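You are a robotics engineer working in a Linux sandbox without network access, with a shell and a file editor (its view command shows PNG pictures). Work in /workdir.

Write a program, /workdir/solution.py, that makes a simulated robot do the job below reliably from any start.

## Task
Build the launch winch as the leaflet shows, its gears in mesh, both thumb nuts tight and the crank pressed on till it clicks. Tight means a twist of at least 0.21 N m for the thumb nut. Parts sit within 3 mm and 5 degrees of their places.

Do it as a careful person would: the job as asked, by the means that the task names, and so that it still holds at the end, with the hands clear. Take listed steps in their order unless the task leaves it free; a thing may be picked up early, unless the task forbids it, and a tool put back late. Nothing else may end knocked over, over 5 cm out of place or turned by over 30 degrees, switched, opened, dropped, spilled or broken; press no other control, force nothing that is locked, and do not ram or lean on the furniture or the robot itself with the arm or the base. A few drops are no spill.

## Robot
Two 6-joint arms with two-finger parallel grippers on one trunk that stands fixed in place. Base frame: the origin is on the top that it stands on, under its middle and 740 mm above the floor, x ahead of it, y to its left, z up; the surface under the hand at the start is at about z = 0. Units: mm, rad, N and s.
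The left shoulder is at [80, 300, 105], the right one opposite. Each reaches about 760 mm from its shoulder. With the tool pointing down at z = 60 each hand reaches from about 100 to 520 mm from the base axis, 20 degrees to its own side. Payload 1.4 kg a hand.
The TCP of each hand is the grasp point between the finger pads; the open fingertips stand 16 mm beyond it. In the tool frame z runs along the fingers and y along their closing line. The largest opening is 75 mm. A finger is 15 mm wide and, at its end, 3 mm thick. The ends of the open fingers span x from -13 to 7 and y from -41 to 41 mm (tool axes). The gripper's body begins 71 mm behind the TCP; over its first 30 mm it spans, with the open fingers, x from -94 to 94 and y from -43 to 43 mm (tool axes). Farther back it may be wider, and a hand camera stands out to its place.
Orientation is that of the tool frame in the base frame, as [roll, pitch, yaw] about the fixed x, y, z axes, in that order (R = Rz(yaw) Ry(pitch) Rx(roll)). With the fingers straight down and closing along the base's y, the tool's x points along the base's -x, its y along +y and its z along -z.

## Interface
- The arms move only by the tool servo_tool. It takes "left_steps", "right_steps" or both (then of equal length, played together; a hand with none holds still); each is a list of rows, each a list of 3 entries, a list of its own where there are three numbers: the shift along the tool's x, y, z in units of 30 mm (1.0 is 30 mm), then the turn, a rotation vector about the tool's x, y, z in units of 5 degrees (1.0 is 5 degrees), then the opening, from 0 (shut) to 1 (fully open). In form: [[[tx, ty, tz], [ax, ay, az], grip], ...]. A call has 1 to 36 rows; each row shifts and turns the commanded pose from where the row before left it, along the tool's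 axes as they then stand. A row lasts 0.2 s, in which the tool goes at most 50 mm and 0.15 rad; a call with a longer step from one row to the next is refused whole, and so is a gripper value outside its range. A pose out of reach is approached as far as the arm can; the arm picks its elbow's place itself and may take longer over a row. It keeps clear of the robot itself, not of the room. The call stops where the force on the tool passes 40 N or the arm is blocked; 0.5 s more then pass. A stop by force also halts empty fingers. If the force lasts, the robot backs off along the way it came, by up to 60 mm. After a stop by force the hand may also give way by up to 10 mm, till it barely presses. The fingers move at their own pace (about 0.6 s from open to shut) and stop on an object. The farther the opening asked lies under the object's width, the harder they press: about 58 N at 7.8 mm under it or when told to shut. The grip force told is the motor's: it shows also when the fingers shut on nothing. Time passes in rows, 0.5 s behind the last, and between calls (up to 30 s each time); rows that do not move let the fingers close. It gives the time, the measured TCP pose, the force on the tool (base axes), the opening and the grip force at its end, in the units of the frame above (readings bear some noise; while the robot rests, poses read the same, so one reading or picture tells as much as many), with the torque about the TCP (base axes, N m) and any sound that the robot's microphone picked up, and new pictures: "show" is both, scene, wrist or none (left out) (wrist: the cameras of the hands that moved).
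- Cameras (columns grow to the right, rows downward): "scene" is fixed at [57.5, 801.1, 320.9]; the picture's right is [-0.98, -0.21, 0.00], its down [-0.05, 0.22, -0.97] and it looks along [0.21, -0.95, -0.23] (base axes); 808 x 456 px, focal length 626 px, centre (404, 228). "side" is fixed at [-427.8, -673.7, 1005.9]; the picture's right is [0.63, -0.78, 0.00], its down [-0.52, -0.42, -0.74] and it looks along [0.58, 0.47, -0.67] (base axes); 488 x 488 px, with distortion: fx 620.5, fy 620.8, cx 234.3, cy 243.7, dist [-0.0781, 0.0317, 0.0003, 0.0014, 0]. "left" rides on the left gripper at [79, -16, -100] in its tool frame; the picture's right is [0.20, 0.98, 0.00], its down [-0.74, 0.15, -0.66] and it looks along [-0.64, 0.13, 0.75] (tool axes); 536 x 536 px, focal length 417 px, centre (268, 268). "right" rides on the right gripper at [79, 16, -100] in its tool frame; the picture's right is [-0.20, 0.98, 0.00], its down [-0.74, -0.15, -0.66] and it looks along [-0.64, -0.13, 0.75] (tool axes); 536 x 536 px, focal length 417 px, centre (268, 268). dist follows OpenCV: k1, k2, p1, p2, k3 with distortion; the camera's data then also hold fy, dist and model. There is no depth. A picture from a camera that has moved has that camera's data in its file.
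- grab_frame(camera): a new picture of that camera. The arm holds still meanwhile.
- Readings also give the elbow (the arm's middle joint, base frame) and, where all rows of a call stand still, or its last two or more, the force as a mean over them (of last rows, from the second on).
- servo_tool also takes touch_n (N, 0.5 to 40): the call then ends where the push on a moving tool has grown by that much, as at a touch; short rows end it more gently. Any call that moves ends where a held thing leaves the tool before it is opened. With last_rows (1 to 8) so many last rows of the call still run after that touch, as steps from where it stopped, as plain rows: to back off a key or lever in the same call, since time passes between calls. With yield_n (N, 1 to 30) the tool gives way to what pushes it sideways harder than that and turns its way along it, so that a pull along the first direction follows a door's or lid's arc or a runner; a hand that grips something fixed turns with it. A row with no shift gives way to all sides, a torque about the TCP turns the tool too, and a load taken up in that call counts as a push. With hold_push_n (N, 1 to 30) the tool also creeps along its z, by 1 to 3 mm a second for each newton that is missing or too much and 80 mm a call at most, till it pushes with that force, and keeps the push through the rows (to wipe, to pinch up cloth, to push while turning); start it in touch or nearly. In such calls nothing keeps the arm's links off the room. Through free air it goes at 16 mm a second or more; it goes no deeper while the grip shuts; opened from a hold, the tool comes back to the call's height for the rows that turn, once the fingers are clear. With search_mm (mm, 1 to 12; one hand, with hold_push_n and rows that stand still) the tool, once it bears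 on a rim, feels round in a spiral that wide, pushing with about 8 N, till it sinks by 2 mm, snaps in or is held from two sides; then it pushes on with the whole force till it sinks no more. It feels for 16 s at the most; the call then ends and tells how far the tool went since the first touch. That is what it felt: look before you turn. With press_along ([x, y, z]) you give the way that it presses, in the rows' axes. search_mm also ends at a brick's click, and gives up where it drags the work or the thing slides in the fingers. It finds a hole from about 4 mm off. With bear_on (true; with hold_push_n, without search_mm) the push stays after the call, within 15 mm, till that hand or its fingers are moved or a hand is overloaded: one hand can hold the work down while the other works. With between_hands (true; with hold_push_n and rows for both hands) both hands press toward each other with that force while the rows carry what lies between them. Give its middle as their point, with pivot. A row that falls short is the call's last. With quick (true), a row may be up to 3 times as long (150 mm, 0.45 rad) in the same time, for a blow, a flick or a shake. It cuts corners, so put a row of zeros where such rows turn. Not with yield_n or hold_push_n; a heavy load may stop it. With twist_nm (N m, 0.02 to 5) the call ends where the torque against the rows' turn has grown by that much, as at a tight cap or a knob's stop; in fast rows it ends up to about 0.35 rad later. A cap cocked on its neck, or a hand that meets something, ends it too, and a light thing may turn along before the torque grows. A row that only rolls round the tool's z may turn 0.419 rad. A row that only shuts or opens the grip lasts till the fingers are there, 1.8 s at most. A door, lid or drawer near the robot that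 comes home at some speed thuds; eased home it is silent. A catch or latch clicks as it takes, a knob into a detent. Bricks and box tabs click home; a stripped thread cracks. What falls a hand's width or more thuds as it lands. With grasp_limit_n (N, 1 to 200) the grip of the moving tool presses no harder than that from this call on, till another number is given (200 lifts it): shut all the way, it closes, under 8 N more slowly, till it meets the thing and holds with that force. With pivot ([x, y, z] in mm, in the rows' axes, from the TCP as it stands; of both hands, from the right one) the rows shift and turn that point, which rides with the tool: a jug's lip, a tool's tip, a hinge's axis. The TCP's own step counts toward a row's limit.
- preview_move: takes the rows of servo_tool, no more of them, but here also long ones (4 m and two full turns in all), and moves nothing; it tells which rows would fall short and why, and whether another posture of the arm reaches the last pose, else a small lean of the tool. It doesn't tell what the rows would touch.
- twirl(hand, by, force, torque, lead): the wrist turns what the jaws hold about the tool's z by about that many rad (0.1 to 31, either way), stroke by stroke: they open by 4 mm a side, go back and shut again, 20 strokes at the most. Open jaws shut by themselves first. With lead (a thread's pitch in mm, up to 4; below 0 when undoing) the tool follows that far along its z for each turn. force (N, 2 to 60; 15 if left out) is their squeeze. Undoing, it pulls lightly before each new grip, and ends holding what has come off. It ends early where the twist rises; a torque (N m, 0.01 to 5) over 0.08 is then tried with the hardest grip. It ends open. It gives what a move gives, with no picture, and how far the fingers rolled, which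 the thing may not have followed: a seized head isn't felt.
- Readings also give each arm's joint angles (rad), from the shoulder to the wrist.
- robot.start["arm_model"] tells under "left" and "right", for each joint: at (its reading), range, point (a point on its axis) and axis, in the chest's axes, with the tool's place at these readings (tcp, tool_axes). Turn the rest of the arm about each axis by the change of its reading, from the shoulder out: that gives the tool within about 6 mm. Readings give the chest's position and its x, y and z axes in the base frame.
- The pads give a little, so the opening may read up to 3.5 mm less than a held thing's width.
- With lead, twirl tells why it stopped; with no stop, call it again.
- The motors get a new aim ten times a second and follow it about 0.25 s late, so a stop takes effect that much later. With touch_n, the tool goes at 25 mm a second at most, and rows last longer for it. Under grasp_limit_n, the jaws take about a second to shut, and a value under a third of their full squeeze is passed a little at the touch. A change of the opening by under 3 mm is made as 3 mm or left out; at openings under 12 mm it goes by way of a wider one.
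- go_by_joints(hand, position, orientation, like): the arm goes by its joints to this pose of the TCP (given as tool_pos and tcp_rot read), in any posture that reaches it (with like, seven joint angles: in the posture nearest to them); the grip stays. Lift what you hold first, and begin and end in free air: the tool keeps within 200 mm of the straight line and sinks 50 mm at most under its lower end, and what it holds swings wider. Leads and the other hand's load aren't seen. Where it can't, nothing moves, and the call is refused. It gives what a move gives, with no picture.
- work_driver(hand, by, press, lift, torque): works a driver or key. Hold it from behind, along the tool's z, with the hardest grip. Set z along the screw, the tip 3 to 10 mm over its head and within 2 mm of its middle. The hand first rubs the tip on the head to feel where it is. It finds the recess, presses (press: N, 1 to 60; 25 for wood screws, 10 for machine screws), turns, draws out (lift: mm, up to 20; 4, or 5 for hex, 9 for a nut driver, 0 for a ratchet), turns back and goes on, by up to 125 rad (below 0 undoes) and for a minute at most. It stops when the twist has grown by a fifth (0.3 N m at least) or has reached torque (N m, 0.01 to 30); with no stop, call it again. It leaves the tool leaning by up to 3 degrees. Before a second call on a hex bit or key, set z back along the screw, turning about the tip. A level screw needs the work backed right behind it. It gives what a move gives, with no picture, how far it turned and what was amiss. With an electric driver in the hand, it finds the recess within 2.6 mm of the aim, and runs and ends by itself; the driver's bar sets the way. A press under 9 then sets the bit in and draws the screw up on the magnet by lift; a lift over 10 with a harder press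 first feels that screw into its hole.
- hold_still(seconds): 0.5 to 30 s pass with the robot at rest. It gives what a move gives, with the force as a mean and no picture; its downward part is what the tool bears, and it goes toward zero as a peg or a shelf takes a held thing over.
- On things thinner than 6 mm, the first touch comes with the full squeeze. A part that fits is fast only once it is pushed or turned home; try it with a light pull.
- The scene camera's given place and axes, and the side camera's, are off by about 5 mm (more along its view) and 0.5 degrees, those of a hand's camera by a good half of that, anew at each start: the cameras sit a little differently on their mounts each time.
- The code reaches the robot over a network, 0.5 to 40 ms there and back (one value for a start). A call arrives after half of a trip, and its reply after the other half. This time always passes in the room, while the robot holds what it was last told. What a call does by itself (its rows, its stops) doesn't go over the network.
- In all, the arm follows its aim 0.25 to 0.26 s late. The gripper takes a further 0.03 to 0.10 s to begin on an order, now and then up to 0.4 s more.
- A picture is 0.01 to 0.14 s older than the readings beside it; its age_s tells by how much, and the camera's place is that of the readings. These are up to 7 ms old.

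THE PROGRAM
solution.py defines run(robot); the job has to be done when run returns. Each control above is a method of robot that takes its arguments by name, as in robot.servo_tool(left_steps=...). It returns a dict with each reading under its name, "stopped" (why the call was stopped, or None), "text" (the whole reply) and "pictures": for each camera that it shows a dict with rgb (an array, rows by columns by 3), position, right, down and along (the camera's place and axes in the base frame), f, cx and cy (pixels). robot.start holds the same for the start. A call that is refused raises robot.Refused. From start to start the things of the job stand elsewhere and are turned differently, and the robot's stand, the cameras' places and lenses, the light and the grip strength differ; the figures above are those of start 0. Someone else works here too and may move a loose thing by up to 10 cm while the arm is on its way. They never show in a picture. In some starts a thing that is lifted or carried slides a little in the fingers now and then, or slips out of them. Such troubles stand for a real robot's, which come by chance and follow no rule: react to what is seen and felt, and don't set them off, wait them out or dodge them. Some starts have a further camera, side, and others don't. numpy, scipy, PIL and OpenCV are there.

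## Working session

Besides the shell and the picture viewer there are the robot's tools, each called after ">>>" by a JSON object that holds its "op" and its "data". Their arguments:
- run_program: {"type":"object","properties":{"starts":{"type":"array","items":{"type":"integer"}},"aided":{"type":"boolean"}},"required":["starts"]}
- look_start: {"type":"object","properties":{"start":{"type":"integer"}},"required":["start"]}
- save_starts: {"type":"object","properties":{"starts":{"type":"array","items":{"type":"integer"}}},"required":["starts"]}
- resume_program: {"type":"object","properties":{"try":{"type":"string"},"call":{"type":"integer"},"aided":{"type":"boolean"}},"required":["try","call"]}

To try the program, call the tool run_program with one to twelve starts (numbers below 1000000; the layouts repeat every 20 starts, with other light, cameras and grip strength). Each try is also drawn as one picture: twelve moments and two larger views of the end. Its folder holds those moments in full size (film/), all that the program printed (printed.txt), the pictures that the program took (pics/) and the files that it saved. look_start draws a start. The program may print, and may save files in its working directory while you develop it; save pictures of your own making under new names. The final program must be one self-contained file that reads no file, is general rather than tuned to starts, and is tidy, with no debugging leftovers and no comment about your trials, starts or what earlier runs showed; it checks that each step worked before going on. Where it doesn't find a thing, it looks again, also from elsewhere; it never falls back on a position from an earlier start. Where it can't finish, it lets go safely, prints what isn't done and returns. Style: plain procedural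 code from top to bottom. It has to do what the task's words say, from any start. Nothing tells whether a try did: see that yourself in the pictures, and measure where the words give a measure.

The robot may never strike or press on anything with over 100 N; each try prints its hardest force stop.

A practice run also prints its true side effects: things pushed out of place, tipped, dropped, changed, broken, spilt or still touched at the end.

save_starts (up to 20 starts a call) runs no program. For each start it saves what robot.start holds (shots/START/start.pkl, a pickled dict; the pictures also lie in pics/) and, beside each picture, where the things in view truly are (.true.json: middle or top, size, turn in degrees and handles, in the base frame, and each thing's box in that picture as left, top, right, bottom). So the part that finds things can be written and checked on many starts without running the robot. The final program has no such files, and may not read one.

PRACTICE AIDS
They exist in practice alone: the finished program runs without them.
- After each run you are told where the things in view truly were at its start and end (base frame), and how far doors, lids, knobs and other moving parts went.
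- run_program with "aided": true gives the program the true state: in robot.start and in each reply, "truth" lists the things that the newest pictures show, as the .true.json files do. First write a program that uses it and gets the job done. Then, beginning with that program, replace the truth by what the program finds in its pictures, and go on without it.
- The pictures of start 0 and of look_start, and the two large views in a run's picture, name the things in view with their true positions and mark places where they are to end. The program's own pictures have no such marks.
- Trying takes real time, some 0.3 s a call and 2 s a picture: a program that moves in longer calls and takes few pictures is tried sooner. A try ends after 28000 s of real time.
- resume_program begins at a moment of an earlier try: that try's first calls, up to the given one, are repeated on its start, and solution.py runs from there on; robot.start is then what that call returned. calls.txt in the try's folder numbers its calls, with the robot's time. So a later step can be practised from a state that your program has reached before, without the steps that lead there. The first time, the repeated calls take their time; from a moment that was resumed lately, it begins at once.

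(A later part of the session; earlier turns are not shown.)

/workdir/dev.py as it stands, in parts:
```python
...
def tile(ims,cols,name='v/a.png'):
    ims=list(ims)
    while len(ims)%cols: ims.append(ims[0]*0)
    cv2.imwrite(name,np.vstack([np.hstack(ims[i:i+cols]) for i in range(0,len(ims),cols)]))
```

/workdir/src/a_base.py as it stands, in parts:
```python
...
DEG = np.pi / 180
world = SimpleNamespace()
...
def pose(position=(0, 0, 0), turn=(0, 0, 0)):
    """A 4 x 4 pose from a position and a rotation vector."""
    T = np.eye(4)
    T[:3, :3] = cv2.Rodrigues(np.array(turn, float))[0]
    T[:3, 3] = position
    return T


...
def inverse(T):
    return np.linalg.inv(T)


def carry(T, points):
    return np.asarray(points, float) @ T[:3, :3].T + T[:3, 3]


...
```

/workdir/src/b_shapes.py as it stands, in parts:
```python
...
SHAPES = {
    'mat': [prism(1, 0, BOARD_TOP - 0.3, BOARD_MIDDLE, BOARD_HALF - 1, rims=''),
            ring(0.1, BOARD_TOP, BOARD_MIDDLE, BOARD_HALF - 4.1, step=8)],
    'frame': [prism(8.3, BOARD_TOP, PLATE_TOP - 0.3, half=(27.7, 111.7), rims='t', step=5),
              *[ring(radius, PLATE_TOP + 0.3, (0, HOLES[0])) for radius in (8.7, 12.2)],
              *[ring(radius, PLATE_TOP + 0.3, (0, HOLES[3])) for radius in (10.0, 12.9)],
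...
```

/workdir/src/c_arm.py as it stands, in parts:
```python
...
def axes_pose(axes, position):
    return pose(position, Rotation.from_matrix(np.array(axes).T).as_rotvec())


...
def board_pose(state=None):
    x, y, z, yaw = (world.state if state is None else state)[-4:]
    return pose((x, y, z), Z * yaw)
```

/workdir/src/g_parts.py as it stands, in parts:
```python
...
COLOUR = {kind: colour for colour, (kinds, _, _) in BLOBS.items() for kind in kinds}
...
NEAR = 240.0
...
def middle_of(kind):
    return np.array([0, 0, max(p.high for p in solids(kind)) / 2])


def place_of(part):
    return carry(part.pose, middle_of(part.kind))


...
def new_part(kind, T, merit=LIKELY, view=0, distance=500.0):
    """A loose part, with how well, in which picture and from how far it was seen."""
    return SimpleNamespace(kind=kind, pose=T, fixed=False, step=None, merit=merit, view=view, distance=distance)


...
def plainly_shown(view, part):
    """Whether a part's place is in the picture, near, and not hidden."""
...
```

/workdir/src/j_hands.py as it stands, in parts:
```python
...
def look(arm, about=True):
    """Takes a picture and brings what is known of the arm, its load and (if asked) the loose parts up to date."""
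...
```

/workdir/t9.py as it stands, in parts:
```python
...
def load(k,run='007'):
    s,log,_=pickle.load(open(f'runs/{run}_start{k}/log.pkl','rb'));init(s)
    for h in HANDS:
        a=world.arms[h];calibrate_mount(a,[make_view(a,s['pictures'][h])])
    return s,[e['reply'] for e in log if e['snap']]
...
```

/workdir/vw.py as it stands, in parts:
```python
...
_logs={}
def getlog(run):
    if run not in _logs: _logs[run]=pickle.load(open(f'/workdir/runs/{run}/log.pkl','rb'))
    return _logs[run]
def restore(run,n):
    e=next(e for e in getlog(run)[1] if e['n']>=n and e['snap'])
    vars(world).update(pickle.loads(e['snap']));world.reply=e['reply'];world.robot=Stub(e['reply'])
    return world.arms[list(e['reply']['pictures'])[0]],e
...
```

```bash
cd /workdir && cat src/k_fit.py src/l_fasten.py src/m_job.py
```

```text
# ---------------------------------------------------------------- fitting a part

def tool_over(arm, goal, height, aside=(0, 0)):
    """The tool's pose, near its present one, that has the held part this high over its place."""
    seat = goal_pose(goal)
    T = aligned(held_pose(arm), seat[:3, 2])
    if goal.period:
        T = T @ spin(Z, wrapped(offset(T, seat)[5], goal.period))
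    T[:3, 3] = seat[:3, 3] + (*aside, height)
    return T @ inverse(arm.held.pose)


def height_over(arm, goal):
    return held_pose(arm)[2, 3] - goal_pose(goal)[2, 3]


def off_line(arm, goal, aside=(0, 0)):
    """How far the held part's foot is from being in line with its place, in mm; turns count as well."""
    gap = offset(held_pose(arm), tool_over(arm, goal, height_over(arm, goal), aside) @ arm.held.pose)
    lever = 90 if arm.held.kind == 'bridge' else 35
    return max(np.linalg.norm(gap[:3]), lever * np.linalg.norm(gap[3:]))


def bring(arm, goal):
    """Carries the held part to high over its place; again if it has slid in the fingers meanwhile."""
    for _ in range(4):
        taken = arm.held.taken
        cost, seat = best_place(arm, arm.held.pose, arm.held.hold.width, goal, obstacles())
        if not np.isfinite(cost):
            raise Trouble(f'the {arm.held.kind} cannot be set down as it is held')
        travel(arm, shifted(seat, (goal.entry + HOVER) * Z) @ inverse(arm.held.pose))
        look(arm, about=False)
        if not holding(arm):
            raise Trouble(f'the {arm.held.kind} has left the fingers')
        if arm.held.taken is taken:
            return


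def line_up(arm, goal, aside):
    """Comes down in steps to just over where the part engages, correcting by a picture at each."""
    for gap, within in ((14, 0), (8, 0), (4.5, 0.7), (3.5, 0.8), (3, 0.9), (2.5, 1.0), (2.5, 1.2), (2.5, 0)):
        if gap > height_over(arm, goal) - goal.entry + 2 and gap > 5:
            continue
        target = tool_over(arm, goal, goal.entry + gap, aside)
        if gap < 5:
            target = between(tool_over_here(arm, goal, goal.entry + gap), target, 0.75)
        if feel(arm, target, 4, 8):
            rise(arm, 8)
        look(arm, about=False)
        if off_line(arm, goal, aside) < within:
            break


def tool_over_here(arm, goal, height):
    return shifted(tool_now(arm), (height - height_over(arm, goal)) * Z)


def lower(arm, goal, height, pace, push):
    """Lowers the held part straight down to this height over its place; tells whether it met something first."""
    return feel(arm, tool_over_here(arm, goal, height), pace, push)


def engage(arm, goal):
    """Gets the held part into its hole or onto its shaft, trying a little aside if it stays on the rim."""
    depth = min(6.0, goal.entry)
    for aside in [(0, 0), (0, 0), (1.2, 0), (-0.6, 1.1), (-0.6, -1.1), (0, 0)]:
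        line_up(arm, goal, aside)
        lower(arm, goal, goal.entry - depth - 1, 1.5, 6)
        look(arm, about=False)
        if height_over(arm, goal) < goal.entry - 0.58 * depth:
            return
        rise(arm, 11, 6)
        look(arm, about=False)
    raise Trouble(f'the {arm.held.kind} does not go in')


def wiggle(arm, angle):
    """Turns the held part to and fro about its own axis."""
    part, tool = held_pose(arm), tool_now(arm)
    turns = [turned_about(tool, part[:3, 3], part[:3, 2] * angle * share) for share in (0.5, 1, 0.5, 0, -0.5, -1, -0.5, 0)]
    send(arm, rows_to(arm, turns, 1.0), twist_nm=0.8)


def slide_home(arm, goal):
    """Lowers an engaged part till it sits, working it to and fro where it sticks."""
    for attempt in range(7):
        if height_over(arm, goal) > 13:
            lower(arm, goal, 11, 4, 12)
        lower(arm, goal, -3, 1.5, 7)
        look(arm, about=False)
        if height_over(arm, goal) < 1.8:
            rise(arm, 1.5)
            return
        rise(arm, 2)
        wiggle(arm, (1 if arm.held.kind == 'bridge' else 7) * DEG)
    raise Trouble(f'the {arm.held.kind} does not go home')


def put_down(arm, goal):
    """Sets the held part down on a free spot."""
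    bring(arm, goal)
    if not lower(arm, goal, 8, 4, 8):
        lower(arm, goal, -6, 1.5, 5)
    rise(arm, 1)
    return let_go(arm, 40)


def set_aside(arm):
    """Sets the held part down on the mat, as nearly upright as the grip allows."""
    held = new_part(arm.held.kind, held_pose(arm))
    spots = sorted(free_spots(held), key=lambda spot: np.linalg.norm(spot - place_of(held))
                   + 2 * abs(np.linalg.norm((spot - arm.points[0])[:2]) - 300))
    upright = aligned(held.pose, Z)
    for share in (0, 0.25, 0.5, 0.75, 1):
        turn = pose(turn=turn_of(between(upright, aligned(tool_now(arm), -Z) @ arm.held.pose, share)))
        for spot in spots[:24:4]:
            goal = make_goal(resting(held.kind, turn, spot), 0)
            if np.isfinite(best_place(arm, arm.held.pose, arm.held.hold.width, goal, obstacles())[0]):
                world.missed = spot
                return put_down(arm, goal)
    raise Trouble(f'there is no room to set the {held.kind} down')


def lift_out(arm, by):
    """Lifts the hand straight up, as far as it reaches and nothing holds it back."""
    for _ in range(int(by / 15) + 1):
        tool = shifted(tool_now(arm), 15 * Z)
        if leeway(arm, readings_for(arm, tool)[0]) < 0.02 or send(arm, rows_to(arm, [tool], 5), touch_n=20):
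            return
# ---------------------------------------------------------------- the nuts and the crank

PITCH, NUT_WIDTH, THREAD = 1.25, 27.0, 8.0
TWIST = 0.42
HUB_TOP, SNAP = 17.7, 2.0


def round_nut(seat, height, yaws):
    """The tool's poses for holding a nut that is this high over its seat."""
    return np.array([pose(seat + (height + 18.5) * Z) @ tool_turn(yaw, 0) for yaw in np.atleast_1d(yaws)])


def best_sweep(nut, seat):
    """The arm that can turn farthest round a nut, and its headings from a stroke's start to its end."""
    yaws, sweeps = np.arange(720, 0, -7.5) * DEG, []
    for arm in world.arms.values():
        stages = [round_nut(seat, height, yaws) for height in (0, 12, 30)]
        costs = awkwardness(arm, stages, NUT_WIDTH + 2 * GAP, obstacles(but=nut))
        for count in (21, 17, 13, 9):
            worst = np.lib.stride_tricks.sliding_window_view(costs, count).max(1)
            sweeps.append((worst.min() - count / 3 + arm.parked, arm, yaws[worst.argmin():][:count]))
    cost, arm, yaws = min(sweeps, key=lambda sweep: sweep[0])
    if not np.isfinite(cost):
        raise Trouble('the nut is out of reach')
    return arm, yaws


def twist_felt(arm):
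    return world.reply[arm.hand + '_wrist_torque'][2]


def grip_nut(arm, tool, opening):
    """Brings the open fingers round the nut and closes them."""
    for _ in range(3):
        if miss(arm, tool) > 2:
            glide(arm, tool, 6)
    if abs(set_opening(arm, opening) - NUT_WIDTH + 1.5) > 3:
        raise Trouble('the nut is not between the fingers')


def tighten(arm, free):
    """Turns the gripped nut on, a little at a time, till the twist beyond the free one is enough; tells whether it is."""
    twists = []
    for _ in range(22):
        send(arm, [row(arm, np.r_[0, 0, 0, 0, 0, 2.5 * DEG]), row(arm), row(arm)])
        twists.append(twist_felt(arm) - free)
        if len(twists) > 2 and np.mean(twists[-2:]) > TWIST:
            return True
    return np.mean(twists[-5:]) > 0.7 * TWIST


def screw_down(nut):
    """Turns a nut down its stud, stroke by stroke, and tightens it."""
    seat = carry(board_pose(), (0, nut.step.y, nut.step.seat - THREAD))
    arm, yaws = best_sweep(nut, seat)
    height, free, seated = nut.pose[2, 3] - seat[2], [0.04], False
    arm.grip = (NUT_WIDTH + 2 * GAP) / FULL_OPENING
    travel(arm, round_nut(seat, height + 24, yaws[0])[0])
    look(arm, about=False)
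    if feel(arm, round_nut(seat, height + 8, yaws[0])[0], 4, 8) or feel(arm, round_nut(seat, height, yaws[0])[0], 3, 8):
        raise Trouble('the fingers met something over the nut')
    for stroke in range(round(2.5 * THREAD / PITCH * 2 * np.pi / np.ptp(yaws))):
        if stroke % 4 == 0 or seated:
            if not check_place(look(arm, about=False), nut, 4.0):
                raise Trouble('the nut is not to be seen on its stud')
            seat = carry(board_pose(), (0, nut.step.y, nut.step.seat - THREAD))
            height = (height + nut.pose[2, 3] - seat[2]) / 2
        seated &= height < 2
        grip_nut(arm, round_nut(seat, height, yaws[0])[0], 0 if seated else NUT_WIDTH - 3.5)
        before, tight = tool_now(arm), seated and tighten(arm, np.median(free))
        if not seated:
            seated = bool(send(arm, rows_to(arm, round_nut(seat, height - 0.3, yaws[1:]), 12), twist_nm=0.16))
            free += [] if seated else [twist_felt(arm)]
        turned = offset(before, tool_now(arm))[5]
        height = max(height - turned * PITCH / (2 * np.pi), 0)
        nut.pose[2, 3] = seat[2] + height
        set_opening(arm, NUT_WIDTH + 2 * GAP)
        if tight:
            return rise(arm, 30)
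        back = yaws[yaws > yaws[0] - max(turned, 0.01)][::-1]
        send(arm, rows_to(arm, round_nut(seat, height, back), 12) + [row(arm)])
    raise Trouble('the nut does not get tight')


def press_home(crank):
    """Presses on the crank's hub with shut fingers till it clicks."""
    top = carry(board_pose(), (0, crank.step.y, crank.step.seat + HUB_TOP))
    tools = np.array([pose(top) @ tool_turn(yaw, lean * DEG) @ pose((-0.7, 0, -15)) for yaw in ANY_WAY for lean in (0, 8)])
    options = [(cost + arm.parked + abs(tool[2, 0]) * 5, arm, tool) for arm in world.arms.values() for cost, tool
               in zip(awkwardness(arm, [shifted(tools, up * Z) for up in (4, 20, 40)], 0, obstacles()), tools)]
    cost, arm, tool = min(options, key=lambda option: option[0])
    if not np.isfinite(cost):
        raise Trouble('the crank is out of reach')
    world.sounds = ''
    travel(arm, shifted(tool, 40 * Z))
    set_opening(arm, 0)
    for push in (24, 33):
        for up in (18, 8, 4):
            look(arm, about=False)
            feel(arm, shifted(tool, up * Z), 4, 8)
        feel(arm, shifted(tool_now(arm), -36 * Z), 1.5, push)
        rise(arm, shifted(tool, 36 * Z)[2, 3] - tool_now(arm)[2, 3], 8)
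        if 'snap' in world.sounds or 'click' in world.sounds:
            crank.pose[2, 3] = top[2] - HUB_TOP - SNAP
            return
    raise Trouble('the crank does not click')
# ---------------------------------------------------------------- the job

SHAFT_FOOT = PLATE_TOP - HOLE_DEPTH
AXLE_TOP, PINION_TOP, BRIDGE_TOP = SHAFT_FOOT + 70, SHAFT_FOOT + 84, POST_TOP + 8
ATTEMPTS = 4


def make_step(kind, y, seat, mouth, driver=None):
    """A part, its place along the frame, and its foot's height where it comes to rest and where it engages."""
    return SimpleNamespace(kind=kind, y=y, seat=seat, mouth=mouth, driver=driver)


STEPS = [*[make_step('axle', y, SHAFT_FOOT, PLATE_TOP) for y in HOLES[1:]],
         make_step('pinion', HOLES[0], SHAFT_FOOT, PLATE_TOP),
         make_step('short spacer', HOLES[2], PLATE_TOP, AXLE_TOP),
         make_step('tall spacer', HOLES[3], PLATE_TOP, AXLE_TOP),
         make_step('blue gear', HOLES[1], PLATE_TOP, AXLE_TOP, driver='pinion'),
         make_step('green gear', HOLES[2], PLATE_TOP + 9, AXLE_TOP, driver='blue gear'),
         make_step('drum', HOLES[3], PLATE_TOP + 18, AXLE_TOP, driver='green gear'),
         make_step('bridge', 0, POST_TOP, PINION_TOP),
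         *[make_step('nut', y, BRIDGE_TOP + THREAD, STUD_TOP) for y in POSTS],
         make_step('crank', HOLES[0], BRIDGE_TOP + 2 + SNAP, PINION_TOP)]
FASTEN = {'nut': screw_down, 'crank': press_home}


def goal_of(step):
    """A step's goal; a gear is to come with its gaps facing its driver's teeth."""
    goal = make_goal(board_pose() @ pose((0, step.y, step.seat)), step.mouth - step.seat)
    if step.driver:
        driver = next(part for part in world.parts if part.fixed and part.kind == step.driver)
        phase = wrapped(heading((inverse(board_pose()) @ driver.pose)[:3, 0]) + FIRST_TOOTH[12] + np.pi / 2, 2 * np.pi / 12)
        goal.at = goal.at @ spin(Z, np.pi / 2 - phase * 12 / 28 - FIRST_TOOTH[28] - np.pi / 28)
        goal.period = 2 * np.pi / 28
    elif step.kind == 'bridge':
        goal.headings, goal.period = (0,), 2 * np.pi
    return goal


def fetch(kind, goal):
    """Takes a part of this kind so that it can go to its goal, by way of a free spot if need be. Gives the arm."""
    for _ in range(4):
        part = locate(kind, goal_pose(goal)[:3, 3])
        plan = best_carry(part, goal)
        if plan:
            pick_up(part, goal, plan)
            return plan.arm
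        if part.distance > NEAR:
            inspect(part)
            continue
        relay = best_relay(part, goal)
        if not relay:
            raise Trouble(f'the {kind} cannot be taken as it lies')
        plan, stop = relay
        pick_up(part, stop, plan)
        put_down(plan.arm, stop)
        look(plan.arm)
    raise Trouble(f'the {kind} cannot be brought within reach')


def set_in(step):
    """Fetches a step's part, fits it, and sees that it stays there."""
    goal = goal_of(step)
    arm = fetch(step.kind, goal)
    bring(arm, goal)
    engage(arm, goal)
    slide_home(arm, goal)
    part = let_go(arm, 24 + goal.entry / 4)
    part.pose = aligned(part.pose, Z)
    part.pose[:3, 3] = goal_pose(goal)[:3, 3]
    part.fixed, part.step = True, step
    if not check_place(look(arm, about=False), part) and not any(check_place(look_closely(place_of(part)), part) for _ in range(2)):
        forget(part)
        world.missed = place_of(part)
        raise Trouble(f'the {step.kind} has not stayed in its place')


def do_step(step):
    """Does one step of the leaflet, trying again after a mishap."""
    for attempts_left in reversed(range(ATTEMPTS)):
        try:
            if not any(part.step is step for part in world.parts):
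                set_in(step)
            if step.kind in FASTEN:
                FASTEN[step.kind](next(part for part in world.parts if part.step is step))
            return
        except Trouble as trouble:
            print(f'{step.kind}: {trouble}')
            recover()
            if not attempts_left:
                raise


def recover():
    """After a mishap: notes a part that was lost, lifts the hands clear and sets down what they still hold."""
    for arm in world.arms.values():
        if arm.held and not holding(arm):
            world.missed, arm.held = held_pose(arm)[:3, 3], None
        if not arm.held and world.reply[arm.hand + '_grasp_force'] > 5:
            set_opening(arm, world.reply[arm.hand + '_grip_width'] + GAP)
        lowest = carry(tool_now(arm), moving_balls(arm)[:, :3])[:, 2].min()
        if not arm.parked and lowest < PINION_TOP + 10:
            lift_out(arm, PINION_TOP + 10 - lowest)
        if arm.held:
            set_aside(arm)


def begin(robot):
    """Sets up what is known of the arms and their cameras."""
    start = robot.start
    world.robot, world.reply, world.parts, world.pictures, world.sounds = robot, start, [], 0, ''
    world.board_found, world.missed, world.chance = False, None, np.random.default_rng(0)
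    world.state = np.zeros(2 * ARM_STATES + 4)
    world.doubt = np.diag(np.r_[ARM_DOUBT, ARM_DOUBT, BOARD_DOUBT] ** 2)
    world.arms = {hand: make_arm(start, hand) for hand in HANDS}
    world.farthest = max(read_tool(hand)[0, 3] for hand in HANDS) + 40
    for arm in world.arms.values():
        view = make_view(arm, start['pictures'][arm.hand])
        calibrate_mount(arm, [view])
        place_view(view)
        arm.lens = SimpleNamespace(size=view.size, focal=view.focal, centre=view.centre, mask=view.mask)
```

```bash
cd /workdir && cat dbg.py x3.py vw.py ed.py tr; ls runs
```

```text
# ---- dev hook
import pickle, copy, time, traceback, os
np.set_printoptions(suppress=True, linewidth=200, precision=2)
class Logger:
    def __init__(s, robot):
        s.robot = robot; s.start = robot.start; s.Refused = robot.Refused; s.log = []; s.n = 0; s.marks = {}
    def __getattr__(s, name):
        f = getattr(s.robot, name)
        def g(**k):
            snap = snapshot() if k.get('show') == 'wrist' else None
            t = time.time(); r = f(**k); s.n += 1
            if 'heard' in r.get('text', ''): say('   HEARD', r['text'][r['text'].index('heard'):][:60].replace('\n', ' '))
            s.log.append(dict(n=s.n, name=name, args=k, reply=r, snap=snap, real=time.time() - t))
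            return r
        return g
_trace = open('trace.txt', 'w')
def say(*a): print('#%d' % world.robot.n, *a, file=_trace, flush=True)
def snapshot(): return pickle.dumps({k: v for k, v in vars(world).items() if k not in ('robot', 'reply')})
def mark(name):
    world.robot.marks[world.robot.n] = (name, snapshot()); say('MARK', name, 'clock %.0f' % world.reply['clock'])
def rel(T):
    B = inverse(board_pose()) @ T
    return '[%.1f %.1f %.1f | %.1f %.1f yaw %.1f]' % (*B[:3, 3], *(np.arcsin(B[:2, 2]) / DEG), heading(B[:3, 0]) / DEG)
def forces(arm):
    r = world.reply; return 'F%s w%.1f' % (np.round(r[arm.hand + '_contact_force'], 1), r[arm.hand + '_grip_width'])
def traced(name, after):
    f = globals()[name]
    def g(*a, **k):
        t = time.time()
        try: r = f(*a, **k)
        except Trouble as e: say('  !', name, e); raise
        after(r, time.time() - t, *a, **k); return r
    globals()[name] = g
def _look(v, t, arm, *a, **k):
    h = arm.held
    say('look', arm.hand[0], 'pic', v.number, 'reg' if v.registered else 'NOREG', 'slip', offset(true_tool(arm, v.joints), tool_now(arm))[:3],
        *(('held %.2f' % h.found, rel(held_pose(arm)), 'inhand', offset(h.taken, h.pose) / np.r_[1, 1, 1, DEG, DEG, DEG]) if h else ('tool', rel(tool_now(arm)))), '%.1fs' % t)
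def _glide(r, t, arm, tool, *a, **k):
    say('  glide err', (tool_now(arm)[:3, 3] - tool[:3, 3]), '%.1fdeg' % (np.linalg.norm(offset(tool, tool_now(arm))[3:]) / DEG), rel(held_pose(arm)) if arm.held else '', forces(arm))
def _feel(r, t, arm, tool, pace, push):
    say('  feel', pace, push, 'TOUCH(%s)' % world.reply['stopped'][:60] if r else '', 'err', (tool_now(arm)[:3, 3] - tool[:3, 3]), '%.1fdeg' % (np.linalg.norm(offset(tool, tool_now(arm))[3:]) / DEG), rel(held_pose(arm)) if arm.held else '', forces(arm))
traced('look', _look); traced('glide', _glide); traced('feel', _feel)
for _n in ('wiggle',): traced(_n, lambda r, t, arm, *a, _n=_n: say(' ', _n, world.reply['stopped'], rel(held_pose(arm)), forces(arm)))
for _n in ('pick_up', 'bring', 'engage', 'slide_home', 'put_down'): traced(_n, lambda r, t, *a, _n=_n: mark(_n))
traced('best_relay', lambda r, t, *a: say('relay', r and (r[0].arm.hand, rel(goal_pose(r[1]))), '%.1fs' % t))
traced('follow', lambda r, t, arm, tool: say('follow', arm.hand[0], rel(tool), 'miss %.1f' % miss(arm, tool), forces(arm)))
traced('best_carry', lambda p, t, part, *a, **k: say('plan', part.kind, rel(part.pose), p and '%s cost %.1f lean %.0f' % (p.arm.hand, p.cost, np.arctan2(-p.grasp[2, 0], -p.grasp[2, 2]) / DEG), '%.1fs' % t) if 'but' not in k else None)
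traced('set_opening', lambda r, t, arm, o: say('  opening', o, forces(arm)))
def run(robot):
    L = Logger(robot); t0 = time.time(); world.robot = L
    try:
        if 'RESUME' in globals():
            _, log, marks = pickle.load(open('/workdir/runs/%s/log.pkl' % RESUME[0], 'rb'))
            vars(world).update(pickle.loads(marks[RESUME[1]][1])); world.reply = robot.start; L.n = RESUME[1]
        else: begin(L)
        job()
    except Exception: say(traceback.format_exc()); print(traceback.format_exc()[-300:])
    print('real %.0f calls %d clock %.0f' % (time.time() - t0, L.n, world.reply['clock']))
    pickle.dump((L.start, L.log, L.marks), open('log.pkl', 'wb'))
LAST = 13
traced('check_place', lambda r, t, view, part, *a: say('check', part.kind, r, '%.2f' % part.merit, rel(part.pose)))
traced('tighten', lambda r, t, arm, free: say('tighten', r, free, twist_felt(arm)))
traced('grip_nut', lambda r, t, arm, *a: say('  grip_nut', rel(tool_now(arm)), twist_felt(arm)))
traced('set_in', lambda r, t, step: mark('set_in'))
traced('recover', lambda r, t: mark('recovered'))
def job():
    if not hasattr(world, 'done'):
        get_bearings(); survey(); world.done = 0; mark('survey')
        for p in world.parts: say(p.kind, round(p.merit, 2), rel(p.pose))
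    for p in world.parts:
        if p.step: p.step = next(s for s in STEPS if (s.kind, s.y) == (p.step.kind, p.step.y))
    for step in STEPS[world.done:LAST]:
        say('=== STEP', step.kind, step.y)
        do_step(step)
        world.done += 1; mark('done')
    for arm in world.arms.values(): park(arm)
    print('ALL DONE')
# vw.py RUN call[,call...] [crop] : re-run look() offline on logged pictures and draw overlays into v/a.png
from dev import *
import sys
class Stub:
    def __init__(s,r): s.r=r
    def servo_tool(s,**k): return s.r
_logs={}
def getlog(run):
    if run not in _logs: _logs[run]=pickle.load(open(f'/workdir/runs/{run}/log.pkl','rb'))
    return _logs[run]
def restore(run,n):
    e=next(e for e in getlog(run)[1] if e['n']>=n and e['snap'])
    vars(world).update(pickle.loads(e['snap']));world.reply=e['reply'];world.robot=Stub(e['reply'])
    return world.arms[list(e['reply']['pictures'])[0]],e
def at_mark(run,n):
    _,log,marks=getlog(run);vars(world).update(pickle.loads(marks[n][1]));world.reply=[e for e in log if e['n']<=n][-1]['reply']
def rel(T):
    B = inverse(board_pose()) @ T
    return '[%.1f %.1f %.1f | %.1f %.1f yaw %.1f]' % (*B[:3, 3], *(np.arcsin(B[:2, 2]) / DEG), heading(B[:3, 0]) / DEG)
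def show(run,n,crop=0,about=True,s=None,draw=True):
    arm,e=restore(run,n);v=look(arm,about and not arm.held)
    items=things_in(v) if draw else []
    if arm.held: print(e['n'],'held %.2f'%arm.held.found,rel(held_pose(arm)))
    else: print(e['n'],v.registered,[(p.kind,round(p.merit,2),rel(p.pose)) for p in world.parts if p.view==v.number])
    im=overlay(v,items,s or (2 if crop else 1),(tool_now(arm)[:3,3]+tool_now(arm)[:3,2]*(15 if arm.held else 40),crop) if crop else None)
    cv2.putText(im,str(e['n']),(5,20),0,.7,(255,255,255),2);return im
if __name__=='__main__':
    crop=int(sys.argv[3]) if len(sys.argv)>3 else 0
    ns=[int(n) for n in sys.argv[2].split(',')]
    tile([show(sys.argv[1],n,crop,draw=len(sys.argv)<5) for n in ns],min(len(ns),3))
def sub(f,a,b,n=1):
    f='/workdir/'+(f if '.' in f else [g for g in __import__('glob').glob('src/%s_*.py'%f)][0])
    s=open(f).read(); assert a in s,(f,a); open(f,'w').write(s.replace(a,b,n))
def redef(f,name,new):
    "replace a top-level function"
    import re,glob
    f='/workdir/'+(f if '.' in f else glob.glob('src/%s_*.py'%f)[0]);s=open(f).read()
    m=re.search(r'^def %s\(.*?(?=\n\n\n|\n*\Z)'%name,s,re.S|re.M);assert m,(f,name)
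    s=s[:m.start()]+new.strip('\n')+s[m.end():] if new else s[:m.start()]+s[m.end():].lstrip('\n')
    open(f,'w').write(s.rstrip('\n')+'\n')
#!/bin/bash
# tr RUN from to : compact trace lines between call numbers
awk -v a=$2 -v b=$3 '{n=substr($1,2)+0; if (substr($1,1,1)!="#" || (n>=a && n<=b)) print}' runs/$1/trace.txt | grep -v MARK | sed 's/slip \[[^]]*\]//; s/  */ /g; s/\[ /[/g; s/ [0-9.]*s$//; s/TOUCH([^)]*)[^)]*)/TOUCH/; s/ inhand.*//' | cut -c1-${4:-150}
002_start0
003_start0
004_start0
004_start12
005_start0
007_start10
007_start11
007_start15
007_start16
007_start2
007_start6
008_start0
008_start1
008_start6
009_start0
009_start1
009_start12
010_start12
011_start12
012_start12
013_start12
014_start12
015_start10
015_start13
015_start14
015_start17
015_start19
015_start2
015_start3
015_start4
015_start5
015_start7
015_start8
015_start9
016_start4
```

```bash
cd /workdir && cat dev.py; cat t19.py; for r in 4 3 19 5 8; do echo == $r; grep -n '!' runs/015_start$r/trace.txt | cut -c1-140 | head -20; done
```

```text
import glob,pickle,os,json,time
for _f in sorted(glob.glob('/workdir/src/[a-y]*.py')): exec(compile(open(_f).read(),_f,'exec'))
np.set_printoptions(suppress=True,linewidth=200,precision=2)
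def init(start,board=None):
    world.reply=start;world.parts=[];world.pictures=0;world.board_found=board is not None
    world.state=np.zeros(2*ARM_STATES+4);world.doubt=np.diag(np.r_[ARM_DOUBT,ARM_DOUBT,30,30,.5,5*DEG]**2)
    if board is not None: world.state[-4:-2]=board
    world.arms={h:make_arm(start,h) for h in HANDS}
def overlay(view,items,s=2,crop=None,rot=True,raw=None):
    im=cv2.resize(np.uint8(np.clip(view.tones**2-4,0,255))[:,:,::-1],None,fx=s,fy=s,interpolation=cv2.INTER_CUBIC)
    for kind,T in items:
        P,W=visible_edges(view,view.camera,kind,T,[o for o in items if o[1] is not T])
        for x,y in (project(view,view.camera,carry(T,P))+.5)*s-.5:
            cv2.circle(im,(int(x*8),int(y*8)),7,(255,0,255) if 'green' in kind else (0,255,0),-1,cv2.LINE_AA,3)
    if crop is not None:
        c=(project(view,view.camera,np.array(crop[0],float))+.5)*s;im=cv2.getRectSubPix(im,(crop[1],crop[1]),tuple(c))
    return np.ascontiguousarray(im[::-1,::-1]) if rot else im
def tile(ims,cols,name='v/a.png'):
    ims=list(ims)
    while len(ims)%cols: ims.append(ims[0]*0)
    cv2.imwrite(name,np.vstack([np.hstack(ims[i:i+cols]) for i in range(0,len(ims),cols)]))
from vw import *
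at_mark('015_start4',166)
p=loose_parts('pinion')[0];print(p.pose[:3,3]);R=[]
for arm in world.arms.values():
  for hold in GRIPS['pinion']:
    K=[(y,l) for y in ANY_WAY for l in range(-64,65,8)]
    for side in (0,-30,30,-45,45):
      T=np.array([plain_pose(p)@hold.frame@tool_turn(y,l*DEG)@spin(X,side*DEG)@pose(-hold.beyond*Z) for y,l in K])
      Q=readings_for(arm,T);ok=leeway(arm,Q)>0.05
      if ok.any():
        r=room_from_robot(arm,Q[ok]);r2=room_from_robot(arm,np.nan_to_num(readings_for(arm,moved_out(T[ok],40))));g=room_over_ground(T[ok],hand_balls(arm,30))
        for i in np.argsort(-r+(g<2)*100)[:3]:print(arm.hand,hold.width,side,np.array(K)[ok][i]/[DEG,1],'%.0f %.0f ground %.0f'%(r[i],r2[i],g[i]))
== 4
209:#165   ! follow the arm fell short
210:#165   ! pick_up the arm fell short
211:#165   ! set_in the arm fell short
214:#168   ! follow the arm fell short
215:#168   ! pick_up the arm fell short
216:#168   ! set_in the arm fell short
219:#170   ! follow the arm fell short
220:#170   ! pick_up the arm fell short
221:#170   ! set_in the arm fell short
224:#172   ! follow the arm fell short
225:#172   ! pick_up the arm fell short
226:#172   ! set_in the arm fell short
== 3
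222:#162   ! bring the short spacer cannot be set down as it is held
223:#162   ! set_in the short spacer cannot be set down as it is held
224:#167   ! recover there is no room to set the short spacer down
== 19
218:#161   ! bring the short spacer cannot be set down as it is held
219:#161   ! set_in the short spacer cannot be set down as it is held
234:#176   ! pick_up the short spacer is not where it was
235:#176   ! set_in the short spacer is not where it was
438:#329   ! set_in the bridge cannot be taken as it lies
442:#332   ! set_in the bridge cannot be taken as it lies
446:#332   ! set_in the bridge cannot be taken as it lies
450:#332   ! set_in the bridge cannot be taken as it lies
== 5
245:#189   ! pick_up the short spacer cannot be taken as it lies
246:#189   ! set_in the short spacer cannot be taken as it lies
== 8
233:#177   ! pick_up the short spacer is not in the fingers
234:#177   ! set_in the short spacer is not in the fingers
```

```bash
cd /workdir && python3 - <<'P'
import pickle
s,log,marks=pickle.load(open('runs/015_start4/log.pkl','rb'))
e=[e for e in log if e['snap']][5]
print(e['reply'].keys())
for t in e['reply']['truth']: print(t)
P
ls runs/015_start4 | head
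```

```text
dict_keys(['stopped', 'text', 'clock', 'left_tool_pos', 'left_tcp_rot', 'left_contact_force', 'left_mean force', 'left_wrist_torque', 'left_grip_width', 'left_grasp_force', 'left_joint angles', 'left_elbow', 'right_tool_pos', 'right_tcp_rot', 'right_contact_force', 'right_mean force', 'right_wrist_torque', 'right_grip_width', 'right_grasp_force', 'right_joint angles', 'right_elbow', "left joints allow a turn about the tool's z of", 'chest position', 'chest axes', 'truth', 'pictures'])
{'name': 'steel axle', 'centre': [225.0, 190.0, 44.0], 'size': [10.0, 10.0, 70.0], 'yaw': -90.0, 'tilt': 0, 'foot_top_z': [9.0, 79.0]}
{'name': 'steel axle', 'centre': [225.0, 154.0, 44.0], 'size': [10.0, 10.0, 70.0], 'yaw': -90.0, 'tilt': 0, 'foot_top_z': [9.0, 79.0]}
{'name': 'steel axle', 'centre': [225.0, 118.0, 44.0], 'size': [10.0, 10.0, 70.0], 'yaw': -90.0, 'tilt': 0, 'foot_top_z': [9.0, 79.0]}
{'name': 'pinion shaft', 'centre': [119.0, 221.0, 42.0], 'size': [28.0, 28.0, 84.0], 'yaw': 90.0, 'tilt': 0, 'foot_top_z': [0.0, 84.0]}
{'name': 'short spacer', 'centre': [309.0, -336.0, 14.0], 'size': [18.0, 18.0, 9.0], 'yaw': -4.0, 'tilt': 0, 'foot_top_z': [9.0, 18.0]}
{'name': 'tall spacer', 'centre': [215.0, -292.0, 18.0], 'size': [18.0, 18.0, 18.0], 'yaw': -90.0, 'tilt': 0, 'foot_top_z': [9.0, 27.0]}
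{'name': 'double gear', 'centre': [410.0, -367.0, 32.0], 'size': [60.0, 60.0, 45.0], 'yaw': 98.0, 'tilt': 0, 'foot_top_z': [9.0, 54.0]}
{'name': 'double gear', 'centre': [286.0, 193.0, 27.0], 'size': [60.0, 60.0, 36.0], 'yaw': -62.0, 'tilt': 0, 'foot_top_z': [9.0, 45.0]}
{'name': 'drum gear', 'centre': [300.0, -240.0, 23.0], 'size': [60.0, 60.0, 27.0], 'yaw': -80.0, 'tilt': 0, 'foot_top_z': [9.0, 36.0]}
{'name': 'bridge plate', 'centre': [408.0, -60.0, 23.0], 'size': [236.0, 26.0, 8.0], 'yaw': -90.0, 'tilt': 0, 'foot_top_z': [19.0, 27.0]}
{'name': 'thumb nut', 'centre': [356.0, -56.0, 16.0], 'size': [28.0, 28.0, 14.0], 'yaw': 12.0, 'tilt': 0, 'foot_top_z': [9.0, 23.0]}
{'name': 'thumb nut', 'centre': [386.0, -304.0, 16.0], 'size': [28.0, 28.0, 14.0], 'yaw': -169.0, 'tilt': 0, 'foot_top_z': [9.0, 23.0]}
{'name': 'winch crank', 'centre': [455.0, 140.0, 19.0], 'size': [41.0, 22.0, 39.0], 'yaw': 89.0, 'tilt': 91, 'foot_top_z': [4.0, 34.0]}
{'name': 'winch frame', 'centre': [285.0, -60.0, 51.0], 'size': [240.0, 72.0, 84.0], 'yaw': -90.0, 'tilt': 0, 'foot_top_z': [9.0, 93.0]}
{'name': 'teal t-shirt', 'centre': [293.0, -561.0, 32.0], 'corners': [[192.0, -510.0, 4.0], [340.0, -678.0, 8.0], [392.0, -605.0, 2.0], [222.0, -461.0, 4.0]], 'top_z': 111.0, 'own_corners': [[214.0, -565.0, 1.0], [286.0, -557.0, 1.0], [342.0, -659.0, 1.0], [238.0, -484.0, 1.0]], 'lies_open': 0.21, 'neck': [377.0, -583.0, 5.0]}
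{'name': 'winch board', 'centre': [320.0, -60.0, 11.0], 'size': [640.0, 300.0, 22.0], 'yaw': -90.0, 'tilt': 0, 'foot_top_z': [0.0, 22.0]}
calls.txt
film
film.png
log.pkl
pics
printed.txt
solution.py
trace.txt
```

```bash
cd /workdir && cat > bench.py <<'P'
# bench.py [half] : single-picture detection against truth
from vw import *
import sys
NAMES={'steel axle':'axle','pinion shaft':'pinion','short spacer':'short spacer','tall spacer':'tall spacer','drum gear':'drum','bridge plate':'bridge','thumb nut':'nut','winch crank':'crank'}
def kind_of(t): return ('blue gear' if t['size'][2]>40 else 'green gear') if t['name']=='double gear' else NAMES.get(t['name'])
def truths(log,n):
    "latest truth of that picture, in my board frame"
    e=next(e for e in log if e['n']==n)
    fr=[t for x in log if x['n']<=n+40 for t in x['reply'].get('truth',[]) if t['name']=='winch frame'][-1]
    F=pose((*fr['centre'][:2],0),Z*(fr['yaw']+90)*DEG)
    return [(kind_of(t),carry(board_pose()@inverse(F),t['centre']),t) for t in e['reply']['truth'] if kind_of(t)]
def centre(p): return carry(p.pose,(9.2,0,19.5)) if p.kind=='crank' else place_of(p)
def one(run,n,verbose=False):
    arm,e=restore(run,n)
    if arm.held or not world.board_found or arm.grey is None: return []
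    world.parts=[p for p in world.parts if p.fixed]
    t0=time.time();v=look(arm);dt=time.time()-t0
    out=[];used=set()
    for kind,c,t in truths(getlog(run)[1],e['n']):
        if any(p.fixed and np.linalg.norm(centre(p)-c)<9 for p in world.parts): continue
        near=[p for p in world.parts if not p.fixed and COLOUR.get(p.kind)==COLOUR.get(kind) and np.linalg.norm(centre(p)-c)<25]
        d=np.linalg.norm(c-v.camera[:3,3])
        if near:
            p=min(near,key=lambda p:np.linalg.norm(centre(p)-c));used.add(id(p))
            tilt=np.arccos(np.clip(p.pose[2,2],-1,1))/DEG
            bad='KIND' if p.kind!=kind else 'TILT' if abs(tilt-t['tilt'])>8 else 'OFF' if np.linalg.norm(centre(p)-c)>(4 if v.registered else 9) else 'ok'
            out.append((run,e['n'],kind,bad,d,v.registered,p.merit,centre(p)-c,tilt,t['tilt']))
        else:
            q=new_part(kind,pose(c-middle_of(kind)))
            if plainly_shown(v,q) and (kind!='axle' or d<300): out.append((run,e['n'],kind,'MISS',d,v.registered,0,c*0,0,t['tilt']))
    for p in world.parts:
        if not p.fixed and id(p) not in used: out.append((run,e['n'],p.kind,'GHOST',p.distance,v.registered,p.merit,carry(inverse(board_pose()),centre(p)),0,0))
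    out.append((run,e['n'],'time','t',dt,0,0,0,0,0))
    return out
def line(o): return '%s #%d %s %s d%.0f %s m%.2f %s tilt %.0f/%d'%(o[0][4:],o[1],o[2],o[3],o[4],'reg' if o[5] else 'NOREG',o[6],np.round(o[7],0),o[8],o[9])
def work(run):
    out=[];last=-99
    for e in getlog(run)[1]:
        if e['snap'] and (e['n']<45 or e['n']>last+9):
            r=one(run,e['n']);out+=r
            if r:last=e['n']
    _logs.clear()
    return out
def report(res,most=60):
    import collections
    print('time/pic %.2f'%np.mean([o[4] for o in res if o[2]=='time']),'pics',sum(o[2]=='time' for o in res))
    res=[o for o in res if o[2]!='time']
    for kind in SHAPES:
        r=[o for o in res if o[2]==kind]
        if r: print(kind.ljust(13),'near',dict(collections.Counter(o[3] for o in r if o[4]<NEAR)),' far',dict(collections.Counter(o[3] for o in r if o[4]>=NEAR)))
    for o in [o for o in res if o[3]!='ok' and (o[4]<NEAR or o[3]=='GHOST')][:most]: print(line(o))
if __name__=='__main__':
    from multiprocessing import Pool
    runs=sys.argv[1:] or ['015_start%d'%k for k in (2,3,4,5,8,10,13,14,17,19)]
    res=sum(Pool(2).map(work,runs,1),[]);pickle.dump(res,open('v/bench.pkl','wb'));report(res)
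P
sed -i 's/^from vw import \*/from vw import *\nfrom vw import _logs/' bench.py
export OMP_NUM_THREADS=1; time python3 bench.py
```

```text
time/pic 1.37 pics 242
axle          near {'ok': 42, 'MISS': 2}  far {'ok': 29, 'MISS': 1}
pinion        near {'MISS': 4, 'ok': 1}  far {'ok': 10, 'OFF': 3, 'MISS': 5}
short spacer  near {'GHOST': 1}  far {'GHOST': 6, 'ok': 29, 'OFF': 3}
tall spacer   near {}  far {'KIND': 5, 'GHOST': 1, 'ok': 20, 'OFF': 1}
blue gear     near {'ok': 1}  far {'ok': 27, 'OFF': 1}
green gear    near {'ok': 5}  far {'MISS': 1, 'ok': 42}
drum          near {'ok': 2, 'OFF': 1}  far {'ok': 29, 'OFF': 3, 'KIND': 6, 'MISS': 2}
bridge        near {'MISS': 5}  far {'MISS': 64, 'TILT': 1, 'GHOST': 21, 'ok': 12, 'OFF': 7}
nut           near {'ok': 19}  far {'ok': 85, 'TILT': 2, 'GHOST': 2, 'MISS': 2, 'OFF': 4}
crank         near {'MISS': 2, 'ok': 6, 'GHOST': 2, 'TILT': 2}  far {'ok': 53, 'GHOST': 9, 'OFF': 7, 'MISS': 9}
start2 #16 short spacer GHOST d467 reg m0.68 [232.  42.   5.] tilt 0/0
start2 #64 bridge GHOST d270 reg m0.63 [123. -46.  22.] tilt 0/0
start2 #143 crank MISS d234 reg m0.00 [0. 0. 0.] tilt 0/91
start2 #171 bridge MISS d234 reg m0.00 [ 0. -0.  0.] tilt 0/0
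start3 #7 crank GHOST d336 reg m0.62 [ -13. -157.   19.] tilt 0/0
start3 #9 tall spacer GHOST d352 reg m0.71 [   7. -161.   18.] tilt 0/0
start3 #63 bridge GHOST d266 reg m0.70 [123. -46.  22.] tilt 0/0
start4 #5 bridge GHOST d370 reg m0.58 [124. -87.  21.] tilt 0/0
start4 #23 nut GHOST d440 reg m0.75 [-162.  294.    7.] tilt 0/0
start4 #33 axle MISS d223 NOREG m0.00 [0. 0. 0.] tilt 0/0
start4 #67 bridge GHOST d271 reg m0.59 [123. -46.  22.] tilt 0/0
start4 #131 bridge GHOST d252 reg m0.66 [123. -40.  22.] tilt 0/0
start4 #141 pinion MISS d233 reg m0.00 [0. 0. 0.] tilt 0/0
start5 #221 bridge GHOST d256 reg m0.58 [123.  41.  22.] tilt 0/0
start5 #366 bridge GHOST d261 reg m0.68 [124. -39.  21.] tilt 0/0
start5 #366 crank GHOST d425 reg m0.77 [170. 169.  19.] tilt 0/0
start8 #69 bridge GHOST d262 reg m0.62 [123. -46.  21.] tilt 0/0
start8 #140 pinion MISS d162 reg m0.00 [0. 0. 0.] tilt 0/0
start8 #233 bridge MISS d230 reg m0.00 [ 0. -0.  0.] tilt 0/0
start8 #324 nut GHOST d294 reg m0.58 [137.  64.  18.] tilt 0/0
start8 #360 bridge GHOST d254 reg m0.66 [123. -46.  21.] tilt 0/0
start10 #22 bridge GHOST d390 reg m0.69 [123.  26.  21.] tilt 0/0
start10 #34 short spacer GHOST d259 reg m0.59 [-57. 262.  18.] tilt 0/0
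start10 #39 crank GHOST d310 reg m0.87 [71. 91. 19.] tilt 0/0
start10 #71 bridge GHOST d260 reg m0.59 [123.  46.  22.] tilt 0/0
start13 #5 crank GHOST d370 reg m0.62 [  50. -155.   28.] tilt 0/0
start13 #38 bridge GHOST d401 reg m0.69 [122. -39.  22.] tilt 0/0
start13 #65 crank MISS d236 reg m0.00 [ 0. -0.  0.] tilt 0/91
start13 #65 bridge GHOST d268 reg m0.60 [123. -46.  21.] tilt 0/0
start13 #91 crank GHOST d268 reg m0.72 [  28. -185.   19.] tilt 0/0
start13 #91 crank GHOST d214 reg m0.60 [ 55. -57.  38.] tilt 0/0
start13 #153 pinion MISS d168 reg m0.00 [0. 0. 0.] tilt 0/0
start13 #207 bridge MISS d232 reg m0.00 [ 0. -0.  0.] tilt 0/0
start13 #207 crank GHOST d163 reg m0.72 [ 58. -92.  19.] tilt 0/0
start13 #257 crank TILT d195 reg m0.63 [ 0. -1.  1.] tilt 101/91
start13 #342 bridge GHOST d259 reg m0.67 [123. -46.  22.] tilt 0/0
start14 #7 short spacer GHOST d377 reg m0.68 [  35. -177.   18.] tilt 0/0
start14 #20 short spacer GHOST d419 reg m0.70 [-99. 313.  19.] tilt 0/0
start14 #73 bridge GHOST d262 reg m0.68 [124. -46.  21.] tilt 0/0
start14 #169 crank GHOST d279 reg m0.81 [152.  63.  19.] tilt 0/0
start14 #199 bridge MISS d226 reg m0.00 [ 0. -0.  0.] tilt 0/0
start14 #313 bridge GHOST d250 reg m0.64 [124. -45.  21.] tilt 0/0
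start17 #20 crank GHOST d307 NOREG m0.78 [ 56. 219.  19.] tilt 0/0
start17 #25 drum OFF d223 reg m0.77 [-2.  2. -6.] tilt 0/0
start17 #39 short spacer GHOST d353 reg m0.74 [-72. 212.  18.] tilt 0/0
start17 #66 bridge GHOST d267 reg m0.73 [123. -46.  22.] tilt 0/0
start17 #81 bridge GHOST d353 reg m0.65 [123.  71.  22.] tilt 0/0
start17 #163 crank GHOST d345 reg m0.78 [ 60. 223.  19.] tilt 0/0
start19 #26 axle MISS d193 NOREG m0.00 [0. 0. 0.] tilt 0/0
start19 #26 pinion MISS d210 NOREG m0.00 [0. 0. 0.] tilt 0/0
start19 #37 crank TILT d225 reg m0.67 [-1. -2.  2.] tilt 101/91
start19 #39 short spacer GHOST d230 reg m0.65 [-38. 298.  18.] tilt 0/0
start19 #39 short spacer GHOST d431 reg m0.82 [252. 269.   5.] tilt 0/0
start19 #64 bridge GHOST d264 reg m0.59 [123. -40.  22.] tilt 0/0
start19 #210 bridge MISS d234 reg m0.00 [ 0. -0.  0.] tilt 0/0
start19 #265 crank GHOST d268 reg m0.82 [ 67. 162.  20.] tilt 0/0
start19 #299 bridge GHOST d268 reg m0.58 [123. -40.  22.] tilt 0/0
start19 #327 bridge GHOST d252 reg m0.67 [123. -39.  21.] tilt 0/0
real	2m52.979s
user	5m31.540s
sys	0m4.160s
```

```bash
cd /workdir && export OMP_NUM_THREADS=1 && cat > t20.py <<'P'
from bench import *
ims=[]
for run,n in (('015_start17',None),('008_start6',None)):
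    log=getlog(run)[1]
    for e in log:
        for t in e['reply'].get('truth',[]):
            if t['name']=='steel axle' and t['tilt']>30 and e['reply'].get('pictures'):
                h=list(e['reply']['pictures'])[0];p=e['reply']['pictures'][h]
                C=axes_pose([p['right'],p['down'],p['along']],p['position']);l=carry(inverse(C),t['centre'])
                px=l[:2]/l[2]*p['f']+268
                if l[2]>0 and (abs(px-268)<230).all():
                    print(run,e['n'],t['centre'],t['tilt'],t['yaw'],round(l[2]));ims.append(cv2.getRectSubPix(np.ascontiguousarray(p['rgb'][:,:,::-1]),(300,300),tuple(px))[::-1,::-1])
tile(ims[:12],4)
P
python3 t20.py | head -30
```

```text
015_start17 81 [250.0, -43.0, 32.0] 90 -172.0 229
015_start17 87 [250.0, -43.0, 32.0] 90 -172.0 200
015_start17 111 [250.0, -43.0, 32.0] 90 -172.0 289
015_start17 113 [250.0, -43.0, 32.0] 90 -172.0 353
015_start17 131 [250.0, -43.0, 32.0] 90 -172.0 331
015_start17 137 [250.0, -43.0, 32.0] 90 -172.0 423
015_start17 139 [250.0, -43.0, 32.0] 90 -172.0 298
015_start17 150 [250.0, -43.0, 32.0] 90 -172.0 284
015_start17 155 [250.0, -43.0, 32.0] 90 -172.0 401
015_start17 159 [250.0, -43.0, 32.0] 90 -172.0 192
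015_start17 161 [250.0, -43.0, 32.0] 90 -172.0 237
015_start17 163 [250.0, -43.0, 32.0] 90 -172.0 309
015_start17 165 [250.0, -43.0, 32.0] 90 -172.0 217
015_start17 178 [250.0, -43.0, 32.0] 90 -172.0 425
015_start17 180 [250.0, -43.0, 32.0] 90 -172.0 399
015_start17 189 [250.0, -43.0, 32.0] 90 -172.0 324
015_start17 204 [250.0, -43.0, 32.0] 90 -172.0 368
015_start17 206 [250.0, -43.0, 32.0] 90 -172.0 239
015_start17 208 [250.0, -43.0, 32.0] 90 -172.0 435
015_start17 210 [250.0, -43.0, 32.0] 90 -172.0 310
015_start17 212 [250.0, -43.0, 32.0] 90 -172.0 296
015_start17 214 [250.0, -43.0, 32.0] 90 -172.0 265
015_start17 216 [250.0, -43.0, 32.0] 90 -172.0 225
015_start17 239 [250.0, -43.0, 32.0] 90 -172.0 399
015_start17 246 [250.0, -43.0, 32.0] 90 -172.0 335
015_start17 261 [250.0, -43.0, 32.0] 90 -172.0 241
015_start17 263 [250.0, -43.0, 32.0] 90 -172.0 305
015_start17 267 [250.0, -43.0, 32.0] 90 -172.0 215
015_start17 271 [250.0, -43.0, 32.0] 90 -172.0 337
015_start17 280 [250.0, -43.0, 32.0] 90 -172.0 300
```

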